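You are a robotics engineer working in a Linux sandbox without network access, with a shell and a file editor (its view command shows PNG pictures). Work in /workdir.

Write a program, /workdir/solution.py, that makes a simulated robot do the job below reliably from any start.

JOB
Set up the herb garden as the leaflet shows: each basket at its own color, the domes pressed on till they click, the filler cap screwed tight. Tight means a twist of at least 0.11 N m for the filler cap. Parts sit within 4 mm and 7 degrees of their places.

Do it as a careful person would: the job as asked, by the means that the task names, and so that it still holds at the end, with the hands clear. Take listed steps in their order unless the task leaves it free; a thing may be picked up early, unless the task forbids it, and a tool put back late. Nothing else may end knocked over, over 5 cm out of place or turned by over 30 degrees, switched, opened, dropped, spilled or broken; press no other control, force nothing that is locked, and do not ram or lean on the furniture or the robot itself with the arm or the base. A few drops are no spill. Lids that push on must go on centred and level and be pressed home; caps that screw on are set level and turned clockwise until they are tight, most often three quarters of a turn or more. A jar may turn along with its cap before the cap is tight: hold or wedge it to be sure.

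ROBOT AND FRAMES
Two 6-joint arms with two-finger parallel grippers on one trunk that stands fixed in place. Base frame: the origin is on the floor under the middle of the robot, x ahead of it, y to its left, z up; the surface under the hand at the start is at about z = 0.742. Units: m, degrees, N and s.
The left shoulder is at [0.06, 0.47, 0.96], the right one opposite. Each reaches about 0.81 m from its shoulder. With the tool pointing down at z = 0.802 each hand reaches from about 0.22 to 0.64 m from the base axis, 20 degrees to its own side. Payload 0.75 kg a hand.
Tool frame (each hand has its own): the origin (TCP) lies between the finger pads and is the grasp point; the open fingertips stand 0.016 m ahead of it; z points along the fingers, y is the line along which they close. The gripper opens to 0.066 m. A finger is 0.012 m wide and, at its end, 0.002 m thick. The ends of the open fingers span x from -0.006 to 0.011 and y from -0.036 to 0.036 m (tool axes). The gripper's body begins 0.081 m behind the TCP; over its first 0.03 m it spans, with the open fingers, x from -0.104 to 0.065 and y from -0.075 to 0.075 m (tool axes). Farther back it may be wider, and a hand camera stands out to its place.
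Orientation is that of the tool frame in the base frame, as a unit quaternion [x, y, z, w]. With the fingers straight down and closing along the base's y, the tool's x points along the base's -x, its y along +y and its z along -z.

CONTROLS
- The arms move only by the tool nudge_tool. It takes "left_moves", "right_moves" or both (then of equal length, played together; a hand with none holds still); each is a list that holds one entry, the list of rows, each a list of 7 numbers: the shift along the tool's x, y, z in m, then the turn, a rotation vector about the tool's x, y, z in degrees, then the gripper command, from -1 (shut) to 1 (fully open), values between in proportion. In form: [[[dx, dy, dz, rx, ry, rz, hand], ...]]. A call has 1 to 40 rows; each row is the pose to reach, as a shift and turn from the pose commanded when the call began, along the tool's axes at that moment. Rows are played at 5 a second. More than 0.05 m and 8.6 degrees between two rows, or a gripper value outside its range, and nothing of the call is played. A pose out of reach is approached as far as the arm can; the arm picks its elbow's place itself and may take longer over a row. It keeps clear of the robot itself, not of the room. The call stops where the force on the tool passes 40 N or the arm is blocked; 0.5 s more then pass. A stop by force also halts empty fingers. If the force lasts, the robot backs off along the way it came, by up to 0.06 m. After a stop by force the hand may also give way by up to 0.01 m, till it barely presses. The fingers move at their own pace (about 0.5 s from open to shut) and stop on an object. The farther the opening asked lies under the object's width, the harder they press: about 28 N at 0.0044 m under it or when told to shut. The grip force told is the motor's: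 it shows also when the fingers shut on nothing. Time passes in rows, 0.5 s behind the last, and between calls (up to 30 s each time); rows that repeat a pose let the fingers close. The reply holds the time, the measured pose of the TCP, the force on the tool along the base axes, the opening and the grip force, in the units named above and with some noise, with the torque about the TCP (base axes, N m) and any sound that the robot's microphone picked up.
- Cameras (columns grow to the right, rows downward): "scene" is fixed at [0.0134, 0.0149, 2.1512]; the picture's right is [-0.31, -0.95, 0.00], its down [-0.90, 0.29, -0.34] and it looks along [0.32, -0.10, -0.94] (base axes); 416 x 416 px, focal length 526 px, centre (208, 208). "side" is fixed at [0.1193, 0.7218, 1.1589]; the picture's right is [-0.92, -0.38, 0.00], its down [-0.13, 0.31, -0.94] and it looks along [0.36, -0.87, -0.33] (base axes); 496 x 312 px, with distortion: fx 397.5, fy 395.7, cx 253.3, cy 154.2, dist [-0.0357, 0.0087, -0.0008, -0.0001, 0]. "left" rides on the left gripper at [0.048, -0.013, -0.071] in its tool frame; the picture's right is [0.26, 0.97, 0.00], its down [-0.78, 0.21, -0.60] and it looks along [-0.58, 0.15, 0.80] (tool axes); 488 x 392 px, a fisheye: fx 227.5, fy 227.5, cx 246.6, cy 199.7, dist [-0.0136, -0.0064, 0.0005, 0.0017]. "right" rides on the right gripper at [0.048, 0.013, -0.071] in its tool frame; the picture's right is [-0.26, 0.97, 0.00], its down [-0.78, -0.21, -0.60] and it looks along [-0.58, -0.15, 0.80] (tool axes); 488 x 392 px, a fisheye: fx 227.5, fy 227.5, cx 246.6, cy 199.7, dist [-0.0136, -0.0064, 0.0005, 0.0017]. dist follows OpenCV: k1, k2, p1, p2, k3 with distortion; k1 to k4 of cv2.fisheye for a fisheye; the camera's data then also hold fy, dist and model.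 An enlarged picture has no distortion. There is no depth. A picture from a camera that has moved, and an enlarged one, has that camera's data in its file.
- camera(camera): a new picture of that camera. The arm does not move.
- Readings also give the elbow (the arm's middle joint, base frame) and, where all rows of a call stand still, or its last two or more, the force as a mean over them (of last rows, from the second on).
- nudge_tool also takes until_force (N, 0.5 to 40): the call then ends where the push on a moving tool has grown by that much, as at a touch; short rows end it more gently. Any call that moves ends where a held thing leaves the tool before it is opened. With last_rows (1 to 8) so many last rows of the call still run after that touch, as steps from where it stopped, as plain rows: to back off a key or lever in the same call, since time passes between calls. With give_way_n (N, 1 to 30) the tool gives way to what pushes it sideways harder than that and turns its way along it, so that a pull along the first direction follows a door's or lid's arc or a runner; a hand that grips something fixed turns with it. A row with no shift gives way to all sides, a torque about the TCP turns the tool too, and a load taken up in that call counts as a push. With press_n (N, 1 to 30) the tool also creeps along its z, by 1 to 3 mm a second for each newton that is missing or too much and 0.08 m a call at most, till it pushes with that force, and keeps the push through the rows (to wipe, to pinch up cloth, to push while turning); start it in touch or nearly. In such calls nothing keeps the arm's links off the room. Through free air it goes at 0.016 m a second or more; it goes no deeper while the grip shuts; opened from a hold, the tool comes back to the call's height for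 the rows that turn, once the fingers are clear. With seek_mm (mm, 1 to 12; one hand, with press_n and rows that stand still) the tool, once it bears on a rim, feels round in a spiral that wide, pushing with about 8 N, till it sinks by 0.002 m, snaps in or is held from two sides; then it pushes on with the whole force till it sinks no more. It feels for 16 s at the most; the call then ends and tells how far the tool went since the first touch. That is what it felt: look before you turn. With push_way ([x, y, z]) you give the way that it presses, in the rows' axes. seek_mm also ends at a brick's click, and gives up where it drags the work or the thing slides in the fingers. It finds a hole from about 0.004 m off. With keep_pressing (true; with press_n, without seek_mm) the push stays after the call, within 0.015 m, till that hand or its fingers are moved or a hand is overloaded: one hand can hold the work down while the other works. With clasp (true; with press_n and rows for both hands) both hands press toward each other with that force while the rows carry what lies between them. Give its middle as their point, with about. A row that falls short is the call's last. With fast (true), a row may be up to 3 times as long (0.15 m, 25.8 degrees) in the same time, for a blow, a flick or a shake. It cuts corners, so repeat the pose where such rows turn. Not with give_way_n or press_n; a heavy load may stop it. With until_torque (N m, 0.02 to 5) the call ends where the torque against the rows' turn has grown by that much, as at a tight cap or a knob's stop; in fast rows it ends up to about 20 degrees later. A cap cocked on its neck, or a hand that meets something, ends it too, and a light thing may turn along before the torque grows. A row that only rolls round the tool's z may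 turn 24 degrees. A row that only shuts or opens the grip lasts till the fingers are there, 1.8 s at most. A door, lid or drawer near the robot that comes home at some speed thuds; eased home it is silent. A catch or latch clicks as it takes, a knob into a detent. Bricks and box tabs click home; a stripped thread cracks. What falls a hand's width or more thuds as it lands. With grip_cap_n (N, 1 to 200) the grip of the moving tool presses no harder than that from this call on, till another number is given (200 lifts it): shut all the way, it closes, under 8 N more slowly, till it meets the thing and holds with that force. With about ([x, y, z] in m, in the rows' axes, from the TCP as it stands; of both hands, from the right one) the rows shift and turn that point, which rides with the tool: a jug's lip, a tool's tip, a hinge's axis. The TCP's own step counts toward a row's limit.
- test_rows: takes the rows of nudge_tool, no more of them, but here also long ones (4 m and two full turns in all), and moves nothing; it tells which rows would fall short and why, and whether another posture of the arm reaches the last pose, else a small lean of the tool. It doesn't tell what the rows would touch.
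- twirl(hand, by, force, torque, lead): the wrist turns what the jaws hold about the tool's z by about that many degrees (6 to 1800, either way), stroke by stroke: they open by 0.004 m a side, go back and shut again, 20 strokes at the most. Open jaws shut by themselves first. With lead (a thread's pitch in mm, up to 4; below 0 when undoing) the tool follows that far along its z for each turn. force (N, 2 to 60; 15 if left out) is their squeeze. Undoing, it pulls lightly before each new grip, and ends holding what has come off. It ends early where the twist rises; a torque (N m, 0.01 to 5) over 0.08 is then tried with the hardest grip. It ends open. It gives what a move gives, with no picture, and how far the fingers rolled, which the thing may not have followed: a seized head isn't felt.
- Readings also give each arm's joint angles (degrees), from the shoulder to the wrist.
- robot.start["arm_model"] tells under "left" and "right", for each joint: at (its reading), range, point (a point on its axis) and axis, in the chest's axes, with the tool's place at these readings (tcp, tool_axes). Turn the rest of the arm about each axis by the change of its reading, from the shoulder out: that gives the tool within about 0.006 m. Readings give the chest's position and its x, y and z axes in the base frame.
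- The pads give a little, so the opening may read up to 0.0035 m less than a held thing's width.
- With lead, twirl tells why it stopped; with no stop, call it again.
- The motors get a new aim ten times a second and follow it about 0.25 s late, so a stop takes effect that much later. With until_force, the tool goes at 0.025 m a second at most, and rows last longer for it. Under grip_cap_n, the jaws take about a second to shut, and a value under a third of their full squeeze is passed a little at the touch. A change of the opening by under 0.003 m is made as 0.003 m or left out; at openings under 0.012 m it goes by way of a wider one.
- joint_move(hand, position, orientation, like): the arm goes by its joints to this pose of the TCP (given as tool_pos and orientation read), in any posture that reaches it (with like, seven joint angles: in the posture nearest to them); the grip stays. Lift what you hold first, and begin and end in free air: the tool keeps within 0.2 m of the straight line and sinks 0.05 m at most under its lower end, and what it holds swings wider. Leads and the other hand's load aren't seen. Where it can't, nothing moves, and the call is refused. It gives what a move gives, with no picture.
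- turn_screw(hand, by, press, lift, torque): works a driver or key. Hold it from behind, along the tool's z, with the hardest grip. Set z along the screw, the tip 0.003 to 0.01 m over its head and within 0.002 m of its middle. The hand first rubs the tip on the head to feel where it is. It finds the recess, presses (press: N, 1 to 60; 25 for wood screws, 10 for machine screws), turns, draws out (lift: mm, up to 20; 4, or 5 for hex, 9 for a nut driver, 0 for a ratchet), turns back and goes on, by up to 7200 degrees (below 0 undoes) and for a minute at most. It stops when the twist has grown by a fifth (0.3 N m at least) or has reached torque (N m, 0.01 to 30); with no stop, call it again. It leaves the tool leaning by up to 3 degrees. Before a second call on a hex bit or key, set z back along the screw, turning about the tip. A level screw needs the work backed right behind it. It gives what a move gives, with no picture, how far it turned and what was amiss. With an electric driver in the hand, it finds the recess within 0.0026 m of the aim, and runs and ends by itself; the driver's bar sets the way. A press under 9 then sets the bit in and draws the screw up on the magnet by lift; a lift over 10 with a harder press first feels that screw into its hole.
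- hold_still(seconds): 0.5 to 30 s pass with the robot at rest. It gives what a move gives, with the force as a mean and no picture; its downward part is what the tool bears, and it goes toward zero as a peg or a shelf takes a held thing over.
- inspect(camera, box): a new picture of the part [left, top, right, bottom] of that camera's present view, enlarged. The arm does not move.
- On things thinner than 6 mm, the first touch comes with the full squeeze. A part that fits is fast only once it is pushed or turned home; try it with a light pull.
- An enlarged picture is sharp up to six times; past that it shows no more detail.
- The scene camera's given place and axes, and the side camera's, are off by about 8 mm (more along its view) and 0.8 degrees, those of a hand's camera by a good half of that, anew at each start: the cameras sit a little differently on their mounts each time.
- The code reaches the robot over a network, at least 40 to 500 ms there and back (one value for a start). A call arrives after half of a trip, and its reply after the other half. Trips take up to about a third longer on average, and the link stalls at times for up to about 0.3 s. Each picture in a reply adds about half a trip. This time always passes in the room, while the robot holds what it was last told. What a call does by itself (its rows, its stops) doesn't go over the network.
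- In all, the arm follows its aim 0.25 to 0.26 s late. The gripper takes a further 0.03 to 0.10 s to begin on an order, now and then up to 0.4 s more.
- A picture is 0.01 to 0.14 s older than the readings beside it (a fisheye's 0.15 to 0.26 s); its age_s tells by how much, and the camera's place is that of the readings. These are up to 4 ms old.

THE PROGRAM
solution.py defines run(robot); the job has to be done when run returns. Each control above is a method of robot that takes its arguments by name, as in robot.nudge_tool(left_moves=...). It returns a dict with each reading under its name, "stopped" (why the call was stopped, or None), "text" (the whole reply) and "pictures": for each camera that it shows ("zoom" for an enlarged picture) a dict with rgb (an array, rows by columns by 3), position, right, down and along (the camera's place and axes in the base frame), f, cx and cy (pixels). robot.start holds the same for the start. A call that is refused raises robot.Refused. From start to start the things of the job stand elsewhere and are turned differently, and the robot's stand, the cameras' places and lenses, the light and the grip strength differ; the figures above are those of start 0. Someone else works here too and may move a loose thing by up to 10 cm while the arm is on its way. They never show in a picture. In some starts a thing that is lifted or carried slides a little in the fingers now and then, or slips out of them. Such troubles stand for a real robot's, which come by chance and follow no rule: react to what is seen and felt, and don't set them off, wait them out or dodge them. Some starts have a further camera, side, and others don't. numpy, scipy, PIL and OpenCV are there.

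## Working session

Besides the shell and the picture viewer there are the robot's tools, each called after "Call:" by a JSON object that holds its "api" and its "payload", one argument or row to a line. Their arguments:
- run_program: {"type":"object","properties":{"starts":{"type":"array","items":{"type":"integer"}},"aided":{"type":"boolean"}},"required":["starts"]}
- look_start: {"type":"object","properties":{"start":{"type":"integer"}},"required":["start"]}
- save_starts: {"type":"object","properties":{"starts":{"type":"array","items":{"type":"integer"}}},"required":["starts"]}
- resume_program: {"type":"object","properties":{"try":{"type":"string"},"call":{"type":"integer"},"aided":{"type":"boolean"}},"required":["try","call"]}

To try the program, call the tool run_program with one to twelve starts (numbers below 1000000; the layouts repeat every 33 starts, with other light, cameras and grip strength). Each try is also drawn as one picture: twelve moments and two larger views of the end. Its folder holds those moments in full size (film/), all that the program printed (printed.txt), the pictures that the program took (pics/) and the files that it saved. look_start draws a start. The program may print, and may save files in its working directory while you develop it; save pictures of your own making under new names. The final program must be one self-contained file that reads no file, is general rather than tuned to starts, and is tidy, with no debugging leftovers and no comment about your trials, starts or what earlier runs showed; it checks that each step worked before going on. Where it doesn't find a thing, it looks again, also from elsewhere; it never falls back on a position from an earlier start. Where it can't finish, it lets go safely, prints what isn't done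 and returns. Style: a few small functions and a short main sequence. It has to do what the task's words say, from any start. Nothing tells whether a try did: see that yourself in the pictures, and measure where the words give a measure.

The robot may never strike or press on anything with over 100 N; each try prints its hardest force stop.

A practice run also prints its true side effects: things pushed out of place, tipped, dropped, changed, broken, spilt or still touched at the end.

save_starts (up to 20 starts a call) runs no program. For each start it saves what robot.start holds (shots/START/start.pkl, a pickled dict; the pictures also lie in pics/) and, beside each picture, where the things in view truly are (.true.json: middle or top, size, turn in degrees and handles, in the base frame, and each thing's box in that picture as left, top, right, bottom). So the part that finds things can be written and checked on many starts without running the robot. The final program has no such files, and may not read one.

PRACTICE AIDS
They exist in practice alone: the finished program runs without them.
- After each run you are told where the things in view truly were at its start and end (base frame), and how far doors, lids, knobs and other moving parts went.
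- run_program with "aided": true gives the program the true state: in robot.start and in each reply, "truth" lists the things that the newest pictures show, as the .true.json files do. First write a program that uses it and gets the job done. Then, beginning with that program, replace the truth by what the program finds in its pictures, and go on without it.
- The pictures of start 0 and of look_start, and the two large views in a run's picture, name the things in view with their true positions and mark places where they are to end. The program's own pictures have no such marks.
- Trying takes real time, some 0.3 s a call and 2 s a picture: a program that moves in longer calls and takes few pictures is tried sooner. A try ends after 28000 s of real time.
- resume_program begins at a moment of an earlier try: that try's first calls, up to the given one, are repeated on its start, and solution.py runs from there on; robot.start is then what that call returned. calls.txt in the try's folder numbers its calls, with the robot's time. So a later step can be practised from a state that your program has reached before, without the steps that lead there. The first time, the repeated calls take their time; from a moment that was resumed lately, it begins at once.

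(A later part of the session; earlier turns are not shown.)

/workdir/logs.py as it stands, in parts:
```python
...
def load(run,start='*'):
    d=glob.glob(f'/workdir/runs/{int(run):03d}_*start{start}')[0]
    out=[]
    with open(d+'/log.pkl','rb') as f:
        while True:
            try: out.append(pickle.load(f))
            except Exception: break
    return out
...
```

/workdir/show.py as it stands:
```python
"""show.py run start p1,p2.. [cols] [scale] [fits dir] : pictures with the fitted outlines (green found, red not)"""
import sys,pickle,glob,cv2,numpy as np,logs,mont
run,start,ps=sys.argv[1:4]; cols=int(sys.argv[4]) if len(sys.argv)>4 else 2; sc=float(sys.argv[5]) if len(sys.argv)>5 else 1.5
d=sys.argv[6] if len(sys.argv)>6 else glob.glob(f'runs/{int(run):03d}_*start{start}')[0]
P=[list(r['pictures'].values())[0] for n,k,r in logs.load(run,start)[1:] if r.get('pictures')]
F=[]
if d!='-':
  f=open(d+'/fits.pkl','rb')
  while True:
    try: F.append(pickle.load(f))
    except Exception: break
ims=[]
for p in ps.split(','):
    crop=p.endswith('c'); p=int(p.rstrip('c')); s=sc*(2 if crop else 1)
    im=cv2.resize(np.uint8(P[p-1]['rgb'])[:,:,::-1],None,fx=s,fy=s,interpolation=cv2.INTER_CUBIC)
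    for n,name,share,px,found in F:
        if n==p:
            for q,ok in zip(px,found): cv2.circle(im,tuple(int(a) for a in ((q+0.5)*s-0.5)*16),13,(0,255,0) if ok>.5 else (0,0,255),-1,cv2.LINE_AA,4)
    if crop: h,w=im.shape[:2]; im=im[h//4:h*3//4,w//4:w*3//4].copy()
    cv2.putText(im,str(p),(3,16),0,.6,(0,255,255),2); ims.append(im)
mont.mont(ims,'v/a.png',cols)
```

```bash
cd /workdir && n=$(grep -n "TROUBLE" runs/057_start138/dev.txt | head -1 | cut -d: -f1); sed -n "$((n-45)),$((n+45))p" runs/057_start138/dev.txt | tr -s ' ' | cut -c1-150 | grep -v "fit .* tank"
```

```text
 113 213 p52 fit right filler cap 0.93 59 m 1.10 [-0.4 0.6 0.2 -0. 0.1 0. ]
 114 215 p52 line right miss [ 0.58 0.37 -0.49] [ 0.14 -0.14 -0.2 ] F [1.3, 1.7, 2.5] w 42.8 ()
 115 216 p52 line right miss [ 0.44 -1.09 -0.45] [-0.2 -0.18 -0.17] F [1.2, 0.5, 2.4] w 42.8 0
 116 216 p53 fit right filler cap 0.96 58 m 1.22 [ 0.2 -0.1 0.2 0. 0. 0. ]
 117 218 p53 grip (0, 18) w 32.2 15.8
 118 221 p53 twist 0.02 F [-7.1, -6.3, 3.9] z 836.8 w 32.2
 119 224 p53 twist 0.10 F [-5.6, -6.2, 4.5] z 836.4 w 32.2
 120 226 p53 twist 0.05 F [-7.5, -5.6, 4.2] z 836.0 w 32.2
 121 229 p53 twist 0.10 F [8.9, 4.6, -0.1] z 835.7 w 32.2
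 122 231 p53 twist 0.08 F [9.9, 6.4, 0.6] z 833.2 w 32.2
 123 234 p53 twist 0.05 F [10.2, 3.7, 0.3] z 832.1 w 32.2
 124 236 p53 twist 0.03 F [10.0, 4.6, 0.2] z 831.9 w 32.2
 125 238 p53 grip (0.052199999999999996,) w 52.1 0.0
 126 245 p53 STROKE [0 0 0 0 0 0 0] [100.1 33.2 16.3 -0.3 -0.5 -0.2]
 127 245 p54 fit right deck 0.92 178 m 2.06 [ 1.3 0. -0.1 -0. -0. -0.6]
 127 245 p54 fit right filler cap 0.98 58 m 1.13 [ 0.2 -0.2 -1. 0.3 0.1 -0. ]
 128 246 p54 line right miss [-1.34 -0.02 0.06] [-0.04 0.2 0.27] F [7.5, 5.0, -1.9] w 52.1 0
 129 248 p54 grip (0, 18) w 31.9 16.2
 130 251 p54 twist 0.03 F [-7.5, -5.4, 7.5] z 838.3 w 31.9
 131 253 p54 twist 0.05 F [-6.8, -4.6, 5.8] z 838.0 w 31.9
 132 256 p54 twist 0.01 F [-7.0, -6.1, 6.1] z 837.4 w 31.9
 133 258 p54 twist 0.11 F [8.8, 5.7, 0.9] z 837.3 w 31.9
 134 261 p54 twist 0.06 F [7.2, 4.0, 0.6] z 837.0 w 31.9
 135 263 p54 twist 0.07 F [7.6, 4.5, 1.0] z 836.8 w 31.9
 136 266 p54 twist 0.02 F [5.4, 3.2, 1.7] z 836.2 w 31.9
 137 267 p54 grip (0.0519,) w 52.1 0.1
 138 274 p54 STROKE [0 0 0 0 0 0 0] [100.2 33.2 15.5 -0. -0.4 -0.2]
 139 274 p55 fit right deck 0.93 180 m 2.09 [-0.2 -0.5 0. -0.1 0. 0.2]
 139 274 p55 fit right filler cap 0.96 58 m 1.23 [-0.1 0.1 -1.8 0.2 -0. 0. ]
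 140 276 p55 line right miss [-0.09 -0.08 0.97] [ 0.22 0.01 -0.2 ] F [-3.3, -2.6, 1.7] w 52.1 0
 141 278 p55 grip (0, 18) w 31.9 16.1
 142 281 p55 twist 0.03 F [-6.1, -5.5, 8.3] z 836.3 w 31.9
 143 283 p55 twist 0.07 F [-7.1, -4.9, 7.2] z 835.7 w 31.9
 144 286 p55 twist 0.05 F [-5.8, -5.4, 7.1] z 835.6 w 31.9
 145 288 p55 twist 0.07 F [8.8, 4.8, 1.3] z 835.2 w 31.9
 146 291 p55 twist 0.06 F [9.6, 5.8, 0.7] z 835.2 w 31.9
 147 293 p55 twist 0.09 F [8.3, 5.8, 1.1] z 834.8 w 31.9
 148 296 p55 twist -0.04 F [8.6, 6.3, 0.6] z 834.4 w 31.9
 149 297 p55 grip (0.0519,) w 51.8 0.0
 150 304 p55 STROKE [0 0 0 0 0 0 0] [100.2 33.3 13.8 0.2 -0.5 -0.2]
 151 304 p56 fit right deck 0.93 179 m 2.10 [ 0. 0.3 -0.1 -0. -0. -0.3]
 151 304 p56 fit right filler cap 0.95 58 m 1.19 [-0. -0.1 -1.9 -0.1 0.1 -0. ]
 152 306 p56 line right miss [-1.31 0.57 -2.26] [-0.12 0.26 0.06] F [-5.1, -3.6, 1.7] w 51.8 0
 153 308 p56 TEXT stops so far: 1, the hardest at 40 N
 153 308 p56 TEXT stopped in row 3 (right hand): the force on the tool passed its limit at 40 N (the readings are from after the stop); the commanded 
 153 308 p56 TROUBLE stopped in row 3 (right hand): the force on the tool passed its limit at 40 N (the readings are from after the stop); the command
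 154 310 p56 TEXT stops so far: 1, the hardest at 40 N
 154 310 p56 grip (0.0419,) w 41.8 0.1
 155 312 p56 TEXT stops so far: 1, the hardest at 40 N
 156 313 p56 TEXT stops so far: 1, the hardest at 40 N
 157 316 p56 TEXT stops so far: 1, the hardest at 40 N
 157 316 p56 travel right [ 0.42 -0.29 0.88] miss [ 0.56 1.47 -1.35] q [ 15. 9. 124. 47. 37. -90.]
 158 316 p57 fit right deck 0.81 161 m 1.73 [ 0.6 -0.7 -0.6 0. 0. 0.2]
 158 316 p57 fit right filler cap 0.94 63 m 1.18 [ 0.3 0.2 -0.2 0.3 0.3 0. ]
 159 320 p57 TEXT stops so far: 1, the hardest at 40 N
 159 320 p57 travel right [ 0.39 -0.26 0.88] miss [-0.13 -0.54 -0.68] q [ 33. 1. 134. -3. 11. 2.]
 160 320 p58 fit right deck 0.73 271 m 1.98 [ 0.6 -0.1 -0.1 0.1 0.1 0.2]
 160 320 p58 fit right filler cap 1.00 63 m 1.15 [ 0.6 0.1 0.1 0.3 0.2 -0. ]
 161 323 p58 TEXT stops so far: 1, the hardest at 40 N
 161 323 p58 travel right [ 0.38 -0.23 0.88] miss [-0.35 -0.35 -0.81] q [ 52. 8. 124. -54. 38. 94.]
 162 323 p59 fit right deck 0.84 172 m 2.11 [ 0.7 -0.7 0.2 0. -0.1 0.1]
 162 323 p59 fit right filler cap 1.00 63 m 1.25 [-0.4 0. -0.3 0.3 0. 0. ]
 162 323 p59 FOUND filler cap deck [ 0.44 -0.23 0.82] [-0. 0.02 1. ]
 163 329 p59 TEXT stops so far: 1, the hardest at 40 N
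 163 329 p59 travel right [ 0.44 -0.22 0.88] miss [-0.47 0.57 0.85] q [ 39. 24. 91. -15. 65. -87.]
 164 329 p60 fit right filler cap 0.94 58 m 1.09 [ 0.1 -0.1 -0.1 -0. 0.1 -0. ]
 165 331 p60 TEXT stops so far: 1, the hardest at 40 N
 165 331 p60 line right miss [ 0.32 -0.17 -0.13] [-0.1 -0.15 -0.16] F [1.2, 0.8, 3.0] w 42.8 ()
 166 333 p60 TEXT stops so far: 1, the hardest at 40 N
 166 333 p60 line right miss [ 0.33 -0.57 0.27] [-0.12 0.16 -0.33] F [0.8, 1.3, 2.3] w 42.8 0
 167 333 p61 fit right filler cap 0.97 58 m 1.19 [ 0.3 -0.4 -0.2 0. -0. 0. ]
 168 335 p61 TEXT stops so far: 1, the hardest at 40 N
 168 335 p61 grip (0, 18) w 31.9 15.5
 169 338 p61 TEXT stops so far: 1, the hardest at 40 N
 169 338 p61 twist 0.05 F [-7.1, -5.6, 4.5] z 833.3 w 31.9
 170 340 p61 TEXT stops so far: 1, the hardest at 40 N
 170 340 p61 twist 0.06 F [-7.6, -4.9, 4.7] z 832.7 w 31.9
 171 343 p61 TEXT stops so far: 1, the hardest at 40 N
 171 343 p61 twist 0.17 F [-2.4, -0.5, 8.4] z 832.5 w 31.9
 172 345 p61 TEXT stops so far: 1, the hardest at 40 N
 172 345 p61 twist 0.23 F [7.1, 4.6, -1.6] z 832.3 w 32.2
 173 348 p61 TEXT stops so far: 1, the hardest at 40 N
 173 348 p61 twist 0.23 F [8.3, 5.6, -0.2] z 831.9 w 32.2
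 174 349 p61 TEXT stops so far: 1, the hardest at 40 N
 174 349 p61 grip (0.052199999999999996,) w 52.4 0.1
 175 355 p61 TEXT stops so far: 1, the hardest at 40 N
 175 355 p61 STROKE [0 0 0 1 1] [100.6 33.3 11.9 0.8 0.2 -0.2]
 176 355 p62 fit right deck 0.94 179 m 2.08 [-0.5 -0.3 -0.1 -0. -0. -0.6]
```

```bash
cd /workdir && cat logs.py; grep -l "passed its limit" runs/*/dev.txt | tr '\n' ' '; cat > t.py <<'E'
import logs,numpy as np,glob,sys
from scipy.spatial.transform import Rotation as R
np.set_printoptions(precision=1,suppress=True,linewidth=200)
L=logs.load(57,138)
for i,(n,kw,r) in enumerate(L):
    if r.get('stopped'):
        for j in (i-1,i,i+1):
            n,kw,r=L[j]; a='right'
            Rm=R.from_quat(r[a+'_orientation']).as_matrix()
            print(j,n,np.array(r[a+'_tool_pos'])*1000,r[a+'_wrist_force'],r[a+'_torque'],r[a+'_grip_width'],r[a+'_grasp_force'],'y axis',Rm[:,1].round(2))
        print(L[i][2]['text'][:400])
E
python3 t.py
```

```text
import pickle, glob
def load(run,start='*'):
    d=glob.glob(f'/workdir/runs/{int(run):03d}_*start{start}')[0]
    out=[]
    with open(d+'/log.pkl','rb') as f:
        while True:
            try: out.append(pickle.load(f))
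            except Exception: break
    return out
def pics(L):
    """(note, kw, picture, last readings, truth)"""
    out=[]; note=(None,{}); last=L[0][2]
    for n,kw,r in L[1:]:
        if n.startswith('note:'): note=(n[5:],kw); continue
        if 'left_tool_pos' in r: last=r
        for p in r.get('pictures',{}).values(): out.append((note[0],note[1],p,last,r.get('truth')))
    return out
runs/014_start0/dev.txt runs/018_start45/dev.txt runs/021_start59/dev.txt runs/029_start69/dev.txt runs/035_start89/dev.txt runs/040_start97/dev.txt runs/042_start107/dev.txt runs/042_start110/dev.txt runs/046_start107/dev.txt runs/046_start114/dev.txt runs/046_start99/dev.txt runs/048_start121/dev.txt runs/054_start112/dev.txt runs/054_start95/dev.txt runs/056_start99/dev.txt runs/057_start138/dev.txt 152 nudge_tool [ 440.2 -224.1  832.4] [-5.1, -3.6, 1.7] [0.11, -0.17, 0.07] 0.0518 0.0 y axis [-0.8 -0.7  0. ]
153 nudge_tool [ 438.9 -224.3  831.3] [-0.6, 0.3, 0.4] [-0.05, 0.15, -0.06] 0.0319 16.0 y axis [-0.8 -0.7  0. ]
154 nudge_tool [ 439.3 -224.2  831.4] [-1.4, -1.6, -0.5] [0.09, -0.02, 0.0] 0.0418 0.1 y axis [-0.8 -0.7  0. ]
t: 308.4
left_tool_pos: [0.2153, 0.5785, 1.0809]
left_orientation: [-0.304, 0.952, -0.023, 0.01]
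left_wrist_force: [-2.1, -2.3, -2.1]
left_mean force: [2.97, 2.29, 1.85]
left_torque: [0.04, -0.13, -0.05]
left_grip_width: 0.066
left_grasp_force: 0.2
left_joint angles: [-38.0, -32.2, 0.0, 115.5, 2.9, 96.6, -2.3]
left_elbow: [-0.0259, 0.403, 1.2459]
right_tool_pos: [0.4389, -0.2243, 0.8313]
right_ori
```

```bash
cd /workdir && for d in 035_start89 042_start107 042_start110 048_start121 054_start112 054_start95 056_start99 029_start69; do echo "== $d"; n=$(grep -n "TROUBLE.*passed its limit" runs/$d/dev.txt | head -1 | cut -d: -f1); sed -n "$((n-9)),$((n))p" runs/$d/dev.txt | grep -vE "TEXT| fit .*(tank|deck)" | tr -s ' ' | cut -c1-130 | tail -4; done
```

```text
== 035_start89
 137 224 p67 line right miss [0.34 0.01 1.49] [ 0.23 -0.09 -0.09] F [1.8, 1.1, 2.7] w 43.2 ()
 138 226 p67 line right miss [ 0.49 -0.61 0.12] [ 0.15 -0.23 -0.03] F [1.9, 1.1, 1.7] w 43.2 0
 139 226 p68 fit right filler cap 0.91 61 m 1.27 [ 0.2 -0.2 0.6 -0. -0. -0. ]
 140 228 p68 TROUBLE stopped in row 3 (right hand): the force on the tool passed its limit at 41 N (the readings are from after th
== 042_start107
 159 260 p102 PLAN pump [ 0.28 -0.36] right tilt -40 width 0.04 stop None
 160 270 p102 travel right [ 0.29 -0.39 0.82] miss [-1.44 0.62 0.44] q [ -8. 13. 140. 42. 55. 30.]
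 161 270 p103 fit right pump 0.85 80 m 1.03 [-0.7 0.1 -0.5 0.1 -0.6 -0.1]
 162 272 p103 TROUBLE stopped in row 4 (right hand): the force on the tool passed its limit at 40 N (the readings are from after t
== 042_start110
 223 386 p84 STROKE [0] [100.2 32.9 15.2 0.6 -1.8 0.2]
 224 386 p85 fit left filler cap 0.97 57 m 1.19 [ 0. -0.1 0. -0.2 0.3 -0. ]
 225 388 p85 line left miss [ 0.01 1.46 -0.78] [ 0.02 -0.17 0.03] F [-10.3, 7.4, 1.2] w 52.2 0
 226 391 p85 TROUBLE stopped in row 3 (left hand): the force on the tool passed its limit at 40 N (the readings are from after the
== 048_start121
 165 361 p71 twist -0.05 F [10.3, 4.2, 0.4] z 836.5 w 32.3
 166 364 p71 twist -0.03 F [-8.0, -4.4, 3.3] z 836.1 w 32.3
 167 366 p71 twist -0.03 F [-7.1, -3.4, 1.7] z 835.8 w 32.3
 168 368 p71 TROUBLE stopped in row 6 (right hand): the force on the tool passed its limit at 40 N (the readings are from after th
== 054_start112
 320 488 p167 TROUBLE it does not go in
 325 498 p167 travel right [ 0.32 -0.1 0.79] miss [0.19 2.12 3.6 ] q [ 50. 31. 101. 20. 43. -70.]
 326 498 p168 fit right filler cap 0.52 61 m 0.55 [-0. 0.7 1.3 -1.3 -0.5 0. ]
 327 501 p168 TROUBLE stopped in row 5 (right hand): the force on the tool passed its limit at 43 N (the readings are from after t
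== 054_start95
 141 223 p69 PLAN deck [0.39 0.21] left tilt -37 width 0.012 stop None
 142 231 p69 travel left [0.41 0.22 0.87] miss [-0.12 -0.07 0.61] q [-21. 16. 121. -64. 38. -38.]
 144 233 p70 line left miss [ 0.27 -0.32 -1.15] [ 0.13 0.02 -0.03] F [1.2, -1.4, 2.8] w 22.0 ()
 145 235 p70 TROUBLE stopped in row 5 (left hand): the force on the tool passed its limit at 40 N (the readings are from after the
== 056_start99
 289 606 p135 fit right filler cap 0.95 61 m 1.23 [-0.1 0.1 -1.7 -0.1 0.1 0. ]
 290 608 p135 line right miss [-0.15 0.46 -0.67] [-0.09 0.2 -0.07] F [-7.5, -3.3, 1.2] w 51.7 0
 291 610 p135 grip (0, 18) w 31.9 16.1
 292 612 p135 TROUBLE stopped in row 2 (right hand): the force on the tool passed its limit at 40 N (the readings are from after t
== 029_start69
 307 447 p160 fit right pump 1.00 9 m -0.32 [-0. 0. 0.3 -0.1 0.1 -0. ]
 307 447 p160 LOWER 11 beside 8.3 above 22.0 [ 1.1 -12.3 21. -1.5 2.5 3.2] ()
 307 447 p160 TROUBLE it has shifted too far in the fingers
 310 458 p160 TROUBLE stopped in row 26 (left hand): the force on the tool passed its limit at 45 N (the readings are from after t
```

```bash
cd /workdir && grep -E "STEP post|PLAN post|TROUBLE|PLACED post|FOUND post" runs/057_start148/dev.txt | tr -s ' '| cut -c1-150; awk '/STEP post/{f=1} f' runs/057_start148/dev.txt | grep -E "LOWER|travel|TROUBLE|PLAN" | tr -s ' ' | cut -c1-120 | head -70
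```

```text
 617 1037 p230 STEP post
 617 1037 p230 PLAN post [ 0.39 -0.59] right tilt -0 width 0.022 stop [0.29 0.05]
 631 1064 p235 PLAN post [0.29 0.05] right tilt 19 width 0.022 stop None
 844 1317 p343 TROUBLE it does not go in
 867 1349 p356 FOUND post table [ 0.34 -0.12 0.74] [-0. 1. 0.]
 867 1349 p356 PLAN post [ 0.34 -0.12] right tilt 30 width 0.022 stop None
 992 1506 p420 PLACED post [-0. -0.1 -0.7 0.2 -0.1 -0.1]
 617 1037 p230 PLAN post [ 0.39 -0.59] right tilt -0 width 0.022 stop [0.29 0.05]
 618 1045 p230 travel right [ 0.37 -0.58 0.8 ] miss [-0.03 1.73 -1.06] q [-21. 16. 124. 4. 40. -17.]
 626 1059 p233 travel right [0.29 0.03 0.79] miss [-0.05 0.02 3.78] q [ 65. 51. 59. 1. 69. -21.]
 631 1064 p235 PLAN post [0.29 0.05] right tilt 19 width 0.022 stop None
 632 1068 p235 travel right [0.29 0.03 0.81] miss [-1.27 -1.03 0.12] q [ 62. 38. 85. 14. 38. -33.]
 642 1084 p239 travel right [ 0.56 -0.18 0.93] miss [1.13 0.84 0.23] q [ 42. 28. 103. -107. 41. -46.]
 644 1090 p240 travel left [0.57 0.14 0.91] miss [ 0.1 0. -0.18] q [-16. 51. 56. -66. 74. 103.]
 650 1094 p245 LOWER 44 beside 0.6 above 46.4 [ 6.3 -10. 43.5 8.8 7. -0.2] ()
 656 1102 p247 LOWER 30 beside 1.4 above 34.9 [ 0.1 0.9 34.7 -1.5 -0.4 0.5] (0,)
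 660 1107 p249 LOWER 44 beside 0.7 above 45.0 [ 7. 10.6 42.1 -8.8 6.9 0.6] ()
 663 1110 p251 LOWER 44 beside 1.2 above 44.5 [ 8.1 10.4 41.5 -9.1 7. 0.3] ()
 666 1113 p253 LOWER 44 beside 2.2 above 45.3 [ 9.2 11. 42.3 -9. 7.2 0. ] ()
 672 1121 p255 LOWER 30 beside 3.6 above 35.9 [ 3. 2.9 35.9 -0.3 0.2 -0.2] (0,)
 676 1126 p257 LOWER 44 beside 0.7 above 44.8 [-7.2 9.6 41.8 -9.2 -6.8 0. ] ()
 679 1129 p259 LOWER 44 beside 1.1 above 44.6 [-6.7 9.6 41.7 -9.3 -6.9 0.2] ()
 682 1132 p261 LOWER 44 beside 0.6 above 45.0 [-7. 9.8 42. -9.3 -6.9 0.1] ()
 688 1140 p263 LOWER 30 beside 1.7 above 35.8 [-0.5 0.7 35.7 0.2 0.3 -0. ] (0,)
 692 1144 p265 LOWER 44 beside 1.3 above 44.1 [ -6. -10.1 41.3 9. -6.8 -0.2] ()
 695 1148 p267 LOWER 44 beside 0.8 above 47.2 [-7.1 -9.2 44.4 9. -6.9 -0.2] ()
 698 1151 p269 LOWER 44 beside 0.6 above 46.5 [ -7.3 -10.1 43.7 9. -6.8 -0.2] ()
 704 1158 p271 LOWER 30 beside 5.6 above 35.8 [-4.6 -1.6 35.6 0.3 0.6 0.5] (0,)
 708 1163 p273 LOWER 40 beside 2.3 above 39.3 [-1.9 -1.1 39.2 -0.1 0.2 0.2] ()
 711 1166 p275 LOWER 40 beside 0.8 above 39.2 [-0.1 -0.6 39.2 -0.3 -0.1 0.2] ()
 714 1169 p277 LOWER 40 beside 0.5 above 40.4 [ 0.1 -0.3 40.4 0.1 0.3 0.1] ()
 717 1172 p279 LOWER 30 beside 0.6 above 35.5 [-0.4 0.4 35.4 -0.1 -0.2 0.3] (0,)
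 721 1176 p281 LOWER 44 beside 0.9 above 45.5 [ 7. -9.6 42.8 8.8 6.7 0.4] ()
 724 1179 p283 LOWER 44 beside 0.3 above 45.2 [ 8.4 -9.8 42.4 8.7 7. 0.1] ()
 730 1186 p285 LOWER 30 beside 0.5 above 34.8 [-0.4 0.2 34.7 -0.5 -0.7 0.2] (0,)
 734 1192 p287 LOWER 44 beside 2.6 above 46.3 [ 5.3 9.7 43.1 -9.3 7.4 0.4] ()
 737 1195 p289 LOWER 44 beside 1.1 above 46.1 [ 6.6 10.6 43. -9. 7.4 0.2] ()
 740 1198 p291 LOWER 44 beside 0.7 above 46.0 [ 7.6 10.6 43. -8.9 7.2 0.1] ()
 746 1206 p293 LOWER 30 beside 1.6 above 35.6 [ 0.2 0.3 35.5 -1.1 0.5 0.1] (0,)
 750 1211 p295 LOWER 44 beside 2.4 above 43.4 [-8.9 8.4 40.5 -9.2 -6.7 0.5] ()
 753 1214 p297 LOWER 44 beside 1.4 above 43.9 [-7.3 8.7 40.9 -9.2 -7.1 0.7] ()
 756 1217 p299 LOWER 44 beside 1.5 above 46.2 [-6.3 10.4 43.1 -9.2 -7.2 0.3] ()
 762 1225 p301 LOWER 30 beside 2.2 above 35.9 [-1.8 0.5 35.8 0.7 0.4 -0.7] (0,)
 766 1230 p303 LOWER 44 beside 0.6 above 46.5 [-6.2 -9.6 43.8 8.7 -6.6 0.2] ()
 772 1238 p305 LOWER 30 beside 4.1 above 35.7 [-2.7 -2.2 35.7 0.5 0.2 0. ] (0,)
 776 1242 p307 LOWER 40 beside 1.6 above 39.9 [-2.3 -0. 39.9 -0.1 -0.2 0. ] ()
 779 1245 p309 LOWER 40 beside 1.5 above 39.8 [-1.7 -0.8 39.8 -0.1 -0.2 0.1] ()
 782 1248 p311 LOWER 40 beside 1.6 above 42.1 [-2.3 0. 42.1 0.2 0.1 0.2] ()
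 785 1251 p313 LOWER 30 beside 2.4 above 35.9 [-2. 0.5 35.8 0.8 0.2 0.3] (0,)
 789 1256 p315 LOWER 44 beside 1.7 above 46.9 [ 9.2 -10.2 44.1 8.5 7. -0.3] ()
 792 1259 p317 LOWER 44 beside 1.0 above 45.4 [ 8.2 -10.1 42.5 9. 7. -0.4] ()
 795 1262 p319 LOWER 44 beside 0.4 above 45.8 [ 7.5 -10.7 42.7 9.2 7.2 0. ] ()
 801 1269 p321 LOWER 30 beside 1.2 above 35.6 [ 0.4 -0.3 35.5 -0.9 -0.4 -0. ] (0,)
 805 1274 p323 LOWER 44 beside 1.6 above 46.0 [ 6.5 10.2 43. -9.1 7.2 0.2] ()
 808 1277 p325 LOWER 44 beside 1.9 above 47.2 [ 5.8 11.4 44.2 -8.8 7.3 0.7] ()
 811 1280 p327 LOWER 44 beside 1.2 above 45.3 [ 8.5 11.4 42.3 -9.2 6.9 0.1] ()
 817 1287 p329 LOWER 30 beside 1.7 above 36.4 [ 0.4 1.4 36.2 -1. 1. 0.2] (0,)
 821 1291 p331 LOWER 40 beside 1.0 above 40.5 [-0.7 -0.7 40.5 -0.5 -0.1 -0. ] ()
 824 1294 p333 LOWER 40 beside 0.5 above 40.6 [-0.4 -0.3 40.5 0. 0.2 -0.2] ()
 827 1296 p335 LOWER 30 beside 1.4 above 37.1 [-2.7 -1. 36.9 0.8 -0.9 0. ] (0,)
 831 1302 p337 LOWER 44 beside 0.8 above 44.5 [ 7.9 9.5 41.6 -9.2 6.8 0.4] ()
 834 1304 p339 LOWER 44 beside 0.8 above 45.2 [ 9.2 10.2 42.2 -9. 7.2 0.2] ()
 837 1307 p341 LOWER 44 beside 0.1 above 45.2 [ 8.8 9.9 42.1 -9. 7.3 0.2] ()
 843 1314 p343 LOWER 30 beside 2.6 above 37.2 [-0.1 -0.2 37.1 0.5 0.6 1. ] (0,)
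 844 1317 p343 TROUBLE it does not go in
 849 1330 p343 travel right [ 0.32 -0.12 0.78] miss [-2.78 2.09 -0.04] q [56. 32. 99. -5. 49. 85.]
 855 1343 p345 travel left [0.21 0.58 1.08] miss [ 0.52 -0.59 -1.44] q [ 37. -33. 117. -3. 96. 5.]
 856 1349 p345 travel right [ 0.21 -0.58 1.08] miss [ 0.25 0.05 -0.83] q [-38. -33. 116. 3. 96. -2.]
 867 1349 p356 PLAN post [ 0.34 -0.12] right tilt 30 width 0.022 stop None
 868 1358 p356 travel right [ 0.32 -0.11 0.8 ] miss [-1.85 0.75 0.8 ] q [ 66. 31. 102. -35. 52. 115.]
 876 1374 p359 travel right [ 0.56 -0.18 0.93] miss [0.18 0.73 0.72] q [ 42. 28. 95. -78. 41. -72.]
 878 1380 p360 travel left [0.57 0.14 0.91] miss [ 0.04 -0.02 -0.86] q [-16. 51. 56. -66. 74. 103.]
 884 1385 p365 LOWER 44 beside 3.4 above 45.9 [ 9.7 -8. 43.1 8.8 6.8 -0.1] ()
 887 1388 p367 LOWER 44 beside 1.5 above 45.9 [ 7.7 -9.3 42.7 9.5 7.6 0. ] ()
 890 1391 p369 LOWER 44 beside 1.0 above 45.2 [ 5.5 -9.3 42.2 9. 7.2 0.3] ()
 896 1399 p371 LOWER 30 beside 1.6 above 35.4 [-0.1 1.9 35.2 -0.3 -0.9 0.9] (0,)
 900 1404 p373 LOWER 44 beside 3.7 above 45.2 [ 7.4 9. 43. -9.5 4.7 -5.6] ()
```

```bash
cd /workdir && awk '/STEP post/{f=1} f' runs/057_start148/dev.txt | awk '$1>=642 && $1<=657 || $1>=714 && $1<=717' | tr -s ' ' | cut -c1-130; awk '$1>=900 && $1<=992' runs/057_start148/dev.txt | grep "LOWER [^4]" | tr -s ' '; python3 shw.py 3 1 057:148:276,277,279,278,418,419
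```

```text
 642 1084 p239 travel right [ 0.56 -0.18 0.93] miss [1.13 0.84 0.23] q [ 42. 28. 103. -107. 41. -46.]
 643 1084 p240 fit right post 0.93 86 m 1.67 [ 0. 0.7 -0.6 -0.2 -0.4 -2.1]
 643 1084 p240 fit right tank 1.00 14 m 0.59 [ 0.6 0.3 -0. -0. 0. -0.1]
 643 1084 p240 fit right deck 0.66 27 m 0.92 [-0. 0.1 0.1 -0. 0. -0.1]
 643 1084 p240 fit right blue basket 0.98 49 m 0.84 [-1.6 0.5 7.8 1.1 -2.5 0.9]
 643 1084 p240 fit right yellow basket 0.76 35 m 0.57 [-0.4 0.4 0.1 -0.1 -0. -0.1]
 643 1084 p240 fit right dome 0.62 99 m 0.74 [ 0.9 0.6 -0.6 -0.6 5.8 0. ]
 643 1084 p240 fit right dome 0.94 55 m 0.87 [-0.2 -0.4 0.2 0. -0.1 0. ]
 644 1090 p240 travel left [0.57 0.14 0.91] miss [ 0.1 0. -0.18] q [-16. 51. 56. -66. 74. 103.]
 646 1090 p242 fit right post 0.91 86 m 1.64 [-0.1 0.1 -0. 0. 0. -0.1]
 646 1090 p242 fit right tank 1.00 14 m 0.60 [ 0.2 -0.1 -0. 0. 0. -0.1]
 646 1090 p242 fit right deck 0.70 25 m 1.02 [ 0.1 0. 0.1 -0. 0. 0.1]
 646 1090 p242 fit right blue basket 0.97 34 m 0.78 [ 0.2 -0.1 0.4 -0. -0.2 0. ]
 646 1090 p242 fit right yellow basket 0.86 35 m 0.59 [-0.2 0.4 0. -0.1 -0. -0.1]
 646 1090 p242 fit right dome 0.98 99 m 1.06 [ 4.3 1.8 -4. 2.1 -1.7 -0.8]
 646 1090 p242 fit right dome 0.98 55 m 0.95 [-0.2 -0.3 0.2 0. -0.2 0. ]
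 647 1090 p243 fit left tank 0.90 59 m 1.49 [-0.1 -1.7 0. 0. -0.1 -0.1]
 647 1090 p243 fit left deck 0.57 95 m 1.07 [-0.2 1.3 -0.2 -0. -0.3 0.4]
 647 1090 p243 fit left blue basket 0.30 10 m -0.83 [ 0. -0.5 -1.2 -1. -0.2 -0. ]
 647 1090 p243 fit left green basket 1.00 13 m 1.00 [-0.4 0.5 -0.8 -0. -0.1 -0.1]
 647 1090 p243 fit left orange basket 0.72 13 m 0.34 [ 0.1 0.6 -0.6 -0.1 0. 0.1]
 647 1090 p243 fit left purple basket 1.00 12 m 0.73 [ 0.1 0.3 0.1 -0. -0. 0. ]
 647 1090 p243 fit left yellow basket 1.00 14 m 0.97 [-0.1 0.3 -0.4 -0.1 -0.1 -0. ]
 647 1090 p243 fit left filler cap 0.79 53 m 0.95 [-0. 0.9 0.1 0. 0. 0.1]
 647 1090 p243 fit left dome 0.67 68 m 0.49 [-0.4 -0.7 -3.7 0.2 -0.4 -0. ]
 647 1090 p243 fit left dome 0.92 51 m 0.98 [-0.2 -0.3 -0.4 0.1 -0.1 0. ]
 647 1090 p243 fit left dome 0.98 66 m 1.12 [ 0.2 0.9 -0.3 0.1 -0. 0.1]
 647 1090 p243 fit left dome 0.93 54 m 0.93 [0. 0.3 0. 0.1 0. 0. ]
 647 1090 p243 fit left dome 0.89 68 m 1.01 [ 0. 0.1 -0.3 0.1 0. 0. ]
 647 1090 p243 fit left post 1.00 53 m 1.34 [ 0.2 -0.8 1. 0. -0. 1. ]
 648 1094 p243 line right miss [0.55 0.4 0.97] [ 0.14 -0. 0.07] F [1.6, 0.9, 3.3] w 21.1 (None,)
 649 1094 p244 fit right post 0.92 85 m 1.68 [ 0. 0.1 -0.1 0.1 -0. 0. ]
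 649 1094 p244 fit right tank 0.75 11 m 0.24 [ 0.4 0.2 -0. -0. 0. -0.1]
 649 1094 p244 fit right deck 0.65 15 m 0.64 [-0. 0.1 0. -0. -0. 0. ]
 649 1094 p244 fit right blue basket 0.88 20 m 0.42 [ 0.9 0.4 -0.3 -0. 0.7 0.1]
 649 1094 p244 fit right yellow basket 0.55 32 m 0.22 [-0.5 0. 0.3 -0. -0.1 -0. ]
 649 1094 p244 fit right dome 0.97 82 m 1.18 [-0.5 -1.1 -0.8 -0.1 -0.4 -0. ]
 649 1094 p244 fit right dome 0.95 25 m 0.66 [-0.9 -0.1 0.5 -0. 0. -0. ]
 650 1094 p245 fit left tank 0.95 63 m 1.62 [ 0.2 -0.8 0.2 0.2 -0. 0. ]
 650 1094 p245 fit left deck 0.55 95 m 0.99 [-0.2 0.9 -0. -0. -0.2 0.2]
 650 1094 p245 fit left blue basket 0.39 10 m -1.02 [ 0. -0.3 -0.6 -0.6 -0.1 0. ]
 650 1094 p245 fit left green basket 1.00 26 m 1.27 [-0.1 0.5 -0.3 -0.1 -0.1 -0.1]
 650 1094 p245 fit left orange basket 0.79 12 m 0.36 [-0. 0.2 -0.3 -0.1 0. 0. ]
 650 1094 p245 fit left purple basket 1.00 12 m 0.79 [ 0.1 0.1 0.1 0. -0. 0. ]
 650 1094 p245 fit left yellow basket 1.00 14 m 0.96 [-0.1 0.3 -0.3 -0.1 -0.1 -0. ]
 650 1094 p245 fit left filler cap 0.83 53 m 1.01 [-0. 0.6 -0. -0. -0. 0.1]
 650 1094 p245 fit left dome 0.91 66 m 0.93 [-1. -1. -3.6 -1.5 2.7 0. ]
 650 1094 p245 fit left dome 0.96 57 m 1.11 [-0. -0.1 -0.3 0.1 -0. 0. ]
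 650 1094 p245 fit left dome 0.97 66 m 1.15 [ 0.1 0.5 -0. 0. 0. 0. ]
 650 1094 p245 fit left dome 0.93 66 m 0.95 [0.1 0.3 0.1 0.1 0.1 0. ]
 650 1094 p245 fit left dome 0.88 68 m 1.01 [ 0. 0.2 -0.2 0. 0. -0. ]
 650 1094 p245 fit left post 0.90 59 m 1.36 [ 0.1 -0.4 0.9 -0.3 -0. -0.4]
 650 1094 p245 LOWER 44 beside 0.6 above 46.4 [ 6.3 -10. 43.5 8.8 7. -0.2] ()
 651 1097 p245 line right miss [ 0.15 -0.15 0.05] [-0.1 -0.23 0.06] F [0.3, 1.7, 2.3] w 21.1 (0,)
 652 1099 p245 line right miss [0.76 0.83 0.45] [ 0.42 -0.19 0.23] F [6.0, 5.6, -5.2] w 21.1 (0,)
 653 1101 p245 line right miss [0.86 0.39 1.99] [ 0.68 -0.37 -0.27] F [-0.4, 0.2, -4.8] w 21.1 (0,)
 654 1102 p245 line right miss [1.79 0.2 4.68] [-0.07 -0.83 0.32] F [-6.9, -4.5, 6.0] w 21.1 (0,)
 655 1102 p246 fit right post 0.98 74 m 1.65 [-0. -0.2 -0.2 -1.7 -0.2 0.3]
 655 1102 p246 fit right tank 0.64 11 m 0.11 [ 0.3 -0.1 -0.1 0. 0. -0.1]
 655 1102 p246 fit right deck 0.69 14 m 0.52 [ 0. 0.4 0. -0. 0. -0. ]
 655 1102 p246 fit right blue basket 0.35 25 m -0.39 [-0.6 0.1 0.4 0.2 0.1 -0. ]
 655 1102 p246 fit right yellow basket 0.69 26 m 0.36 [-0.5 0.2 0.1 -0. -0.1 -0.1]
 655 1102 p246 fit right dome 0.87 65 m 1.04 [-1.6 0.2 0.5 0. 0.4 -0. ]
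 655 1102 p246 fit right dome 1.00 18 m 0.70 [-0.4 -0.1 0.2 -0. 0. -0. ]
 656 1102 p247 fit left tank 0.87 55 m 1.46 [ 0.2 -0.6 0.1 0.2 0. 0.3]
 656 1102 p247 fit left deck 0.55 94 m 1.01 [-0.2 0.9 -0.1 -0. -0.1 0.2]
 656 1102 p247 fit left blue basket 0.61 11 m 0.05 [-0.1 -0. 0.2 0.2 0.1 -0. ]
 656 1102 p247 fit left green basket 1.00 25 m 1.27 [-0.1 0.3 -0.2 -0. -0.1 -0. ]
 656 1102 p247 fit left orange basket 0.60 12 m 0.20 [-0. 0.3 -0.3 -0.1 -0. 0. ]
 656 1102 p247 fit left purple basket 1.00 12 m 0.80 [ 0. 0.1 0. -0. -0. 0. ]
 656 1102 p247 fit left yellow basket 1.00 14 m 0.97 [-0.1 0.3 -0.3 -0.1 -0. -0. ]
 656 1102 p247 fit left filler cap 0.81 53 m 1.00 [-0. 0.6 -0.1 -0. -0.1 0.1]
 656 1102 p247 fit left dome 0.88 66 m 1.01 [-0. -0.1 -0.2 -0.3 -0.1 -0. ]
 656 1102 p247 fit left dome 0.98 58 m 1.16 [-0. -0.1 -0.3 0.1 -0. 0. ]
 656 1102 p247 fit left dome 0.98 66 m 1.14 [ 0.1 0.4 -0.1 0. 0. 0. ]
 656 1102 p247 fit left dome 0.92 66 m 0.97 [ 0. 0.3 -0. 0. 0.1 0. ]
 656 1102 p247 fit left dome 0.89 68 m 0.96 [-0. 0.1 -0.2 0. -0. -0. ]
 656 1102 p247 fit left post 0.98 47 m 1.31 [ 0.1 -0.8 0. -0.6 -0.1 -0.1]
 656 1102 p247 LOWER 30 beside 1.4 above 34.9 [ 0.1 0.9 34.7 -1.5 -0.4 0.5] (0,)
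 714 1169 p277 fit left tank 0.77 92 m 1.46 [ 0.1 0.1 0.1 0.1 0. -0.1]
 714 1169 p277 fit left deck 0.53 95 m 1.02 [-0.1 0.6 -0.1 -0.1 -0.1 0.1]
 714 1169 p277 fit left blue basket 0.42 12 m -0.71 [-0. -0. 0. 0.1 0. -0. ]
 714 1169 p277 fit left green basket 1.00 25 m 1.32 [ 0. 0.1 -0. -0. -0. -0. ]
 714 1169 p277 fit left orange basket 0.90 12 m 0.61 [ 0. 0.3 -0.1 -0.1 -0. 0. ]
 714 1169 p277 fit left purple basket 1.00 12 m 0.79 [-0. -0.2 0. 0. -0. -0. ]
 714 1169 p277 fit left yellow basket 1.00 15 m 0.96 [-0. 0.1 -0.1 -0. -0. -0. ]
 714 1169 p277 fit left filler cap 0.80 53 m 1.00 [-0. 0.2 -0.1 0. -0. 0. ]
 714 1169 p277 fit left dome 0.91 64 m 0.80 [-0. -0.2 -0.2 0. 0. -0. ]
 714 1169 p277 fit left dome 0.95 58 m 1.14 [ 0. 0.1 -0.1 0. 0. -0. ]
 714 1169 p277 fit left dome 0.99 66 m 1.14 [ 0. 0. 0. -0. -0. 0.]
 714 1169 p277 fit left dome 0.94 66 m 0.97 [ 0. 0.2 0.1 -0. 0. 0. ]
 714 1169 p277 fit left dome 0.89 68 m 0.99 [-0. 0.1 -0.1 0. -0. -0. ]
 714 1169 p277 fit left post 1.00 58 m 1.43 [ 0. -0.1 0.3 -0. -0. -0. ]
 714 1169 p277 LOWER 40 beside 0.5 above 40.4 [ 0.1 -0.3 40.4 0.1 0.3 0.1] ()
 715 1172 p277 line right miss [1.09 0.34 5.27] [-0.15 -0.69 0.13] F [-6.1, -5.5, 6.3] w 21.1 (0,)
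 716 1172 p278 fit right post 0.96 73 m 1.66 [ 0. -0.2 -0.1 -0.7 -0.1 0.1]
 716 1172 p278 fit right tank 0.69 11 m 0.01 [ 0.2 -0.2 -0.1 0. 0. -0.1]
 716 1172 p278 fit right deck 0.63 14 m 0.51 [ 0. 0.1 0. -0. 0. -0. ]
 716 1172 p278 fit right blue basket 0.92 36 m 0.89 [-0.3 0.1 0.1 -0. -0. -0. ]
 716 1172 p278 fit right yellow basket 0.74 20 m 0.23 [ 0. 0.1 -0. -0. 0. -0. ]
 716 1172 p278 fit right dome 0.95 75 m 1.13 [ 0.4 0.4 0. -0.1 -0. 0. ]
 716 1172 p278 fit right dome 1.00 15 m 0.66 [-0. 0. 0. -0. -0. -0.]
 717 1172 p279 fit left tank 0.78 87 m 1.45 [ 0. -0. -0. 0. 0. -0.1]
 717 1172 p279 fit left deck 0.53 95 m 1.00 [-0.1 0.5 -0.1 -0. -0.1 0.1]
 717 1172 p279 fit left blue basket 0.25 12 m -0.70 [ 0. -0. 0. 0. -0. -0.]
 717 1172 p279 fit left green basket 1.00 25 m 1.31 [-0. 0. -0. 0. -0. -0.]
 717 1172 p279 fit left orange basket 1.00 12 m 0.73 [ 0. 0.3 -0.1 -0.1 -0. 0. ]
 717 1172 p279 fit left purple basket 1.00 12 m 0.74 [-0. -0.2 0. 0.1 -0. -0. ]
 717 1172 p279 fit left yellow basket 1.00 15 m 0.99 [-0. 0.1 -0.1 -0. -0. -0. ]
 717 1172 p279 fit left filler cap 0.88 53 m 1.04 [-0. 0.1 -0.1 0. -0. 0. ]
 717 1172 p279 fit left dome 0.94 64 m 0.80 [-0.1 -0.3 -0.2 0. 0. -0. ]
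 717 1172 p279 fit left dome 0.98 58 m 1.19 [-0. -0. -0.1 0.1 0. 0. ]
 717 1172 p279 fit left dome 0.97 66 m 1.14 [ 0. -0. -0. -0. 0. -0.]
 717 1172 p279 fit left dome 0.95 66 m 1.01 [0. 0.1 0. 0. 0.1 0. ]
 717 1172 p279 fit left dome 0.89 69 m 0.95 [ 0. 0.1 -0.1 -0. -0. -0. ]
 717 1172 p279 fit left post 1.00 59 m 1.43 [ 0. -0.4 0.1 -0.1 -0. 0. ]
 717 1172 p279 LOWER 30 beside 0.6 above 35.5 [-0.4 0.4 35.4 -0.1 -0.2 0.3] (0,)
 912 1418 p379 LOWER 30 beside 4.0 above 35.9 [ 2.1 2.7 35.9 0.4 -0.2 -0.2] (0,)
 928 1436 p387 LOWER 30 beside 0.4 above 33.0 [ 0.7 1.1 33. -1. 0.3 -0.4] (0,)
 941 1451 p393 LOWER 30 beside 0.3 above 33.2 [-0.1 0.8 33.1 -0.7 -0.1 -0.3] (0,)
 948 1458 p397 LOWER 30 beside 1.2 above 34.9 [-0.9 0.3 34.9 0.4 -0.2 0.5] (0,)
 964 1476 p405 LOWER 30 beside 0.6 above 34.7 [-0.1 -0.1 34.7 0. -0.1 0.1] (0,)
 980 1494 p413 LOWER 30 beside 0.6 above 31.7 [ 1.3 1.9 31.6 -1.5 0.7 -0.2] (0,)
 983 1497 p415 LOWER 14 beside 0.5 above 21.9 [ 0.1 1.2 21.9 -0.8 0.1 -0.2] (0,)
 989 1502 p419 LOWER 0 beside 0.4 above -0.2 [ 0.5 -0.3 -0.3 0.1 0.1 -0.3] (2,)
```

View /workdir/v/a.png

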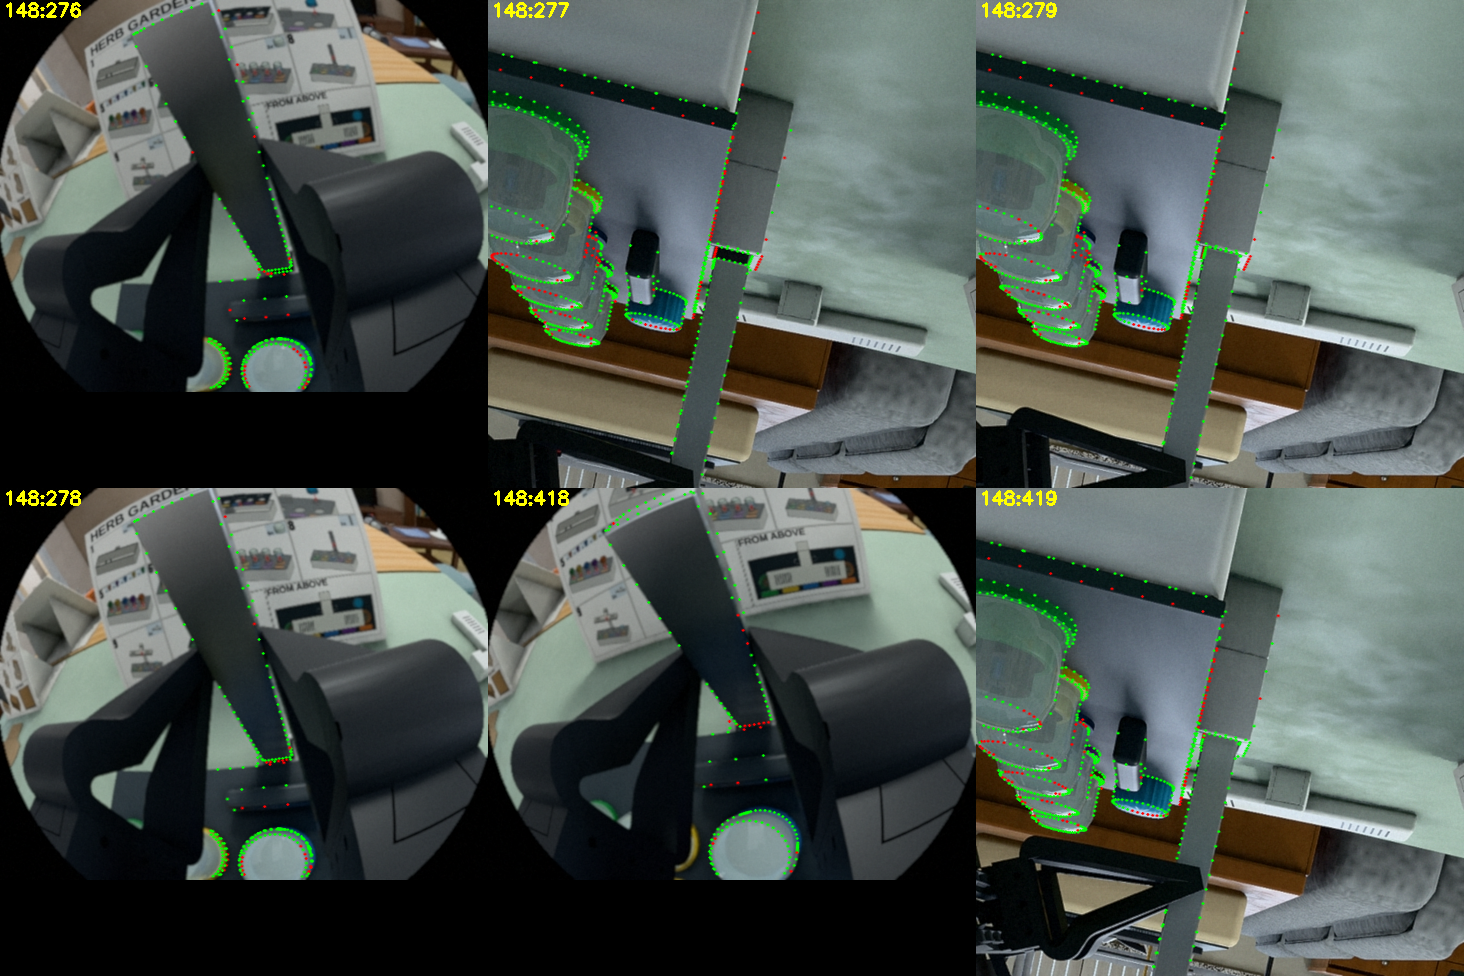

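```bash
cd /workdir && cat > ent.py <<'E'
import glob,re,sys,collections,numpy as np
D=collections.defaultdict(list); A=collections.defaultdict(list)
dep={'pump':2,'deck':0.5,'filler':-1,'basket':30,'sponge':41,'dome':5,'post':30,'lamp':20}
for run in sys.argv[1:]:
  for f in glob.glob(f'runs/{int(run):03d}_*/dev.txt'):
    st=f.split('start')[1].split('/')[0]; cur=None; n=0; prev=None
    for l in open(f):
        w=l.split()
        if 'STEP' in l: cur='basket' if 'basket' in l else w[4]; n=0; prev=None
        elif 'LOWER' in l:
            if prev=='()' and w[-1]=='(0,)': n+=1; A[cur].append(float(w[w.index('above')+1])-dep[cur])
            prev=w[-1]
        elif 'PLACED' in l and n: D[cur].append((n,st))
for k,v in D.items():
    print(k,sorted(collections.Counter(n for n,_ in v).items()),[x for x in v if x[0]>4])
    print('    ',np.histogram(np.clip(A[k],0,7.9),np.arange(0,8.1,.5))[0])
E
python3 ent.py 42 48 49 57
```

```text
pump [(1, 43), (2, 3), (7, 1)] [(7, '140')]
     [30 13  4  0  1  0  1  0  0  0  0  0  0  0  0  7]
deck [(1, 42), (2, 4), (3, 1), (4, 1)] []
     [14 10 14  8  2  3  0  0  0  5  1  0  0  0  0  0]
filler [(1, 33), (2, 4), (3, 5), (4, 2), (5, 2)] [(5, '116'), (5, '108')]
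     [ 5 23 10  6  1  5  8 12  1  3  0  0  0  0  0  0]
basket [(1, 229), (2, 1)] []
     [139  51  20  11   5   4   1   0   0   0   0   0   0   0   0   0]
sponge [(1, 223), (2, 2)] []
     [154  38  18  12   2   2   0   0   0   1   0   0   0   0   0   0]
dome [(1, 204), (2, 11), (3, 2), (4, 2), (6, 1)] [(6, '129')]
     [166  34  13   4   3   2   3   1   2   0   2   6   3   2   0   5]
post [(1, 27), (2, 11), (3, 1), (4, 2), (6, 2), (21, 1)] [(6, '131'), (21, '148'), (6, '135')]
     [30  5  3  3  2  1  2  1  3  6  2 17 14  2  2  0]
lamp [(1, 33), (2, 8), (3, 3)] []
     [25  9  7  1  1  1  1  0  0  0  0  2  6  2  2  1]
```

```bash
cd /workdir && for d in 146 139; do n=$(grep -n "TROUBLE" runs/057_start$d/dev.txt | head -1 | cut -d: -f1); sed -n "$((n-22)),$((n))p" runs/057_start$d/dev.txt | grep -E "sponge|blue basket|line|LOWER|FALL|TROUB|PLAN|grip" | tr -s ' ' | cut -c1-130 | tail -12; echo; done
```

```text
 323 660 p126 LOWER 41 beside 1.1 above 42.5 [-0.3 -1. 42.5 0. -0.1 -0.1] (0,)
 324 663 p126 line right miss [ 0.36 -0.72 1.92] [-0.11 -0.18 -0.01] F [0.9, 0.4, 2.7] w 19.3 (0,)
 325 663 p127 fit right sponge 0.82 38 m 1.03 [ 0.4 -0.3 0.5 -0.2 -0.3 0. ]
 325 663 p127 LOWER 9 beside 1.0 above 11.4 [-0.2 -1.2 11.4 -0.4 -0.3 -0.1] (0,)
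 326 666 p127 line right miss [ 0.23 -0.3 0.2 ] [ 0.12 -0.23 -0.04] F [-4.3, -4.3, 1.0] w 19.3 (1,)
 327 666 p128 fit right sponge 0.89 36 m 0.99 [ 3.7 -3.6 2.7 -3. -3.9 -0.4]
 327 666 p128 LOWER 9 beside 4.6 above 11.5 [ 4. -2.1 11.5 -1.4 -4.8 -0.1] (1,)
 327 666 p128 FALL 11.0 room 5.6
 328 669 p128 grip (0.0293,) w 29.2 0.0
 330 671 p129 fit right sponge 0.87 34 m 1.09 [ 0.2 -0.1 4.7 1.2 -0.2 -0. ]
 330 671 p129 TROUBLE it does not show in its place

 233 457 p91 LOWER 30 beside 1.4 above 30.8 [ 0.2 1.4 30.8 -0.1 -0.1 -0.1] (0,)
 234 460 p91 line left miss [0.44 0.32 0.58] [-0.1 -0.17 0.41] F [-1.1, 2.2, 3.6] w 31.7 (0,)
 235 460 p92 LOWER -0 beside 0.4 above 0.7 [ 0. 0.3 0.7 -0. -0.2 0.3] (0,)
 235 460 p92 FALL 0.0 room 6.6
 236 462 p92 grip (0.0417,) w 41.6 0.0
 238 464 p93 STEP blue basket
 238 464 p93 PLAN blue basket [ 0.24 -0.2 ] right tilt 10 width 0.031 stop None
 241 478 p94 fit right blue basket 0.83 102 m 1.40 [ 0.7 -0.4 -0.2 -0. -0. -0. ]
 242 481 p94 line right miss [-1.19 0.75 1.85] [-0.38 -0.01 0.1 ] F [1.0, 0.5, 2.7] w 40.7 ()
 243 482 p94 line right miss [-1.03 0.79 0.32] [0.12 0.13 0.32] F [0.4, 0.9, 2.6] w 40.7 0
 244 482 p95 fit right blue basket 0.07 101 m -1.14 [ 0. 0. -0.1 -0. 0. -0. ]
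 244 482 p95 TROUBLE it is not between the fingers
```

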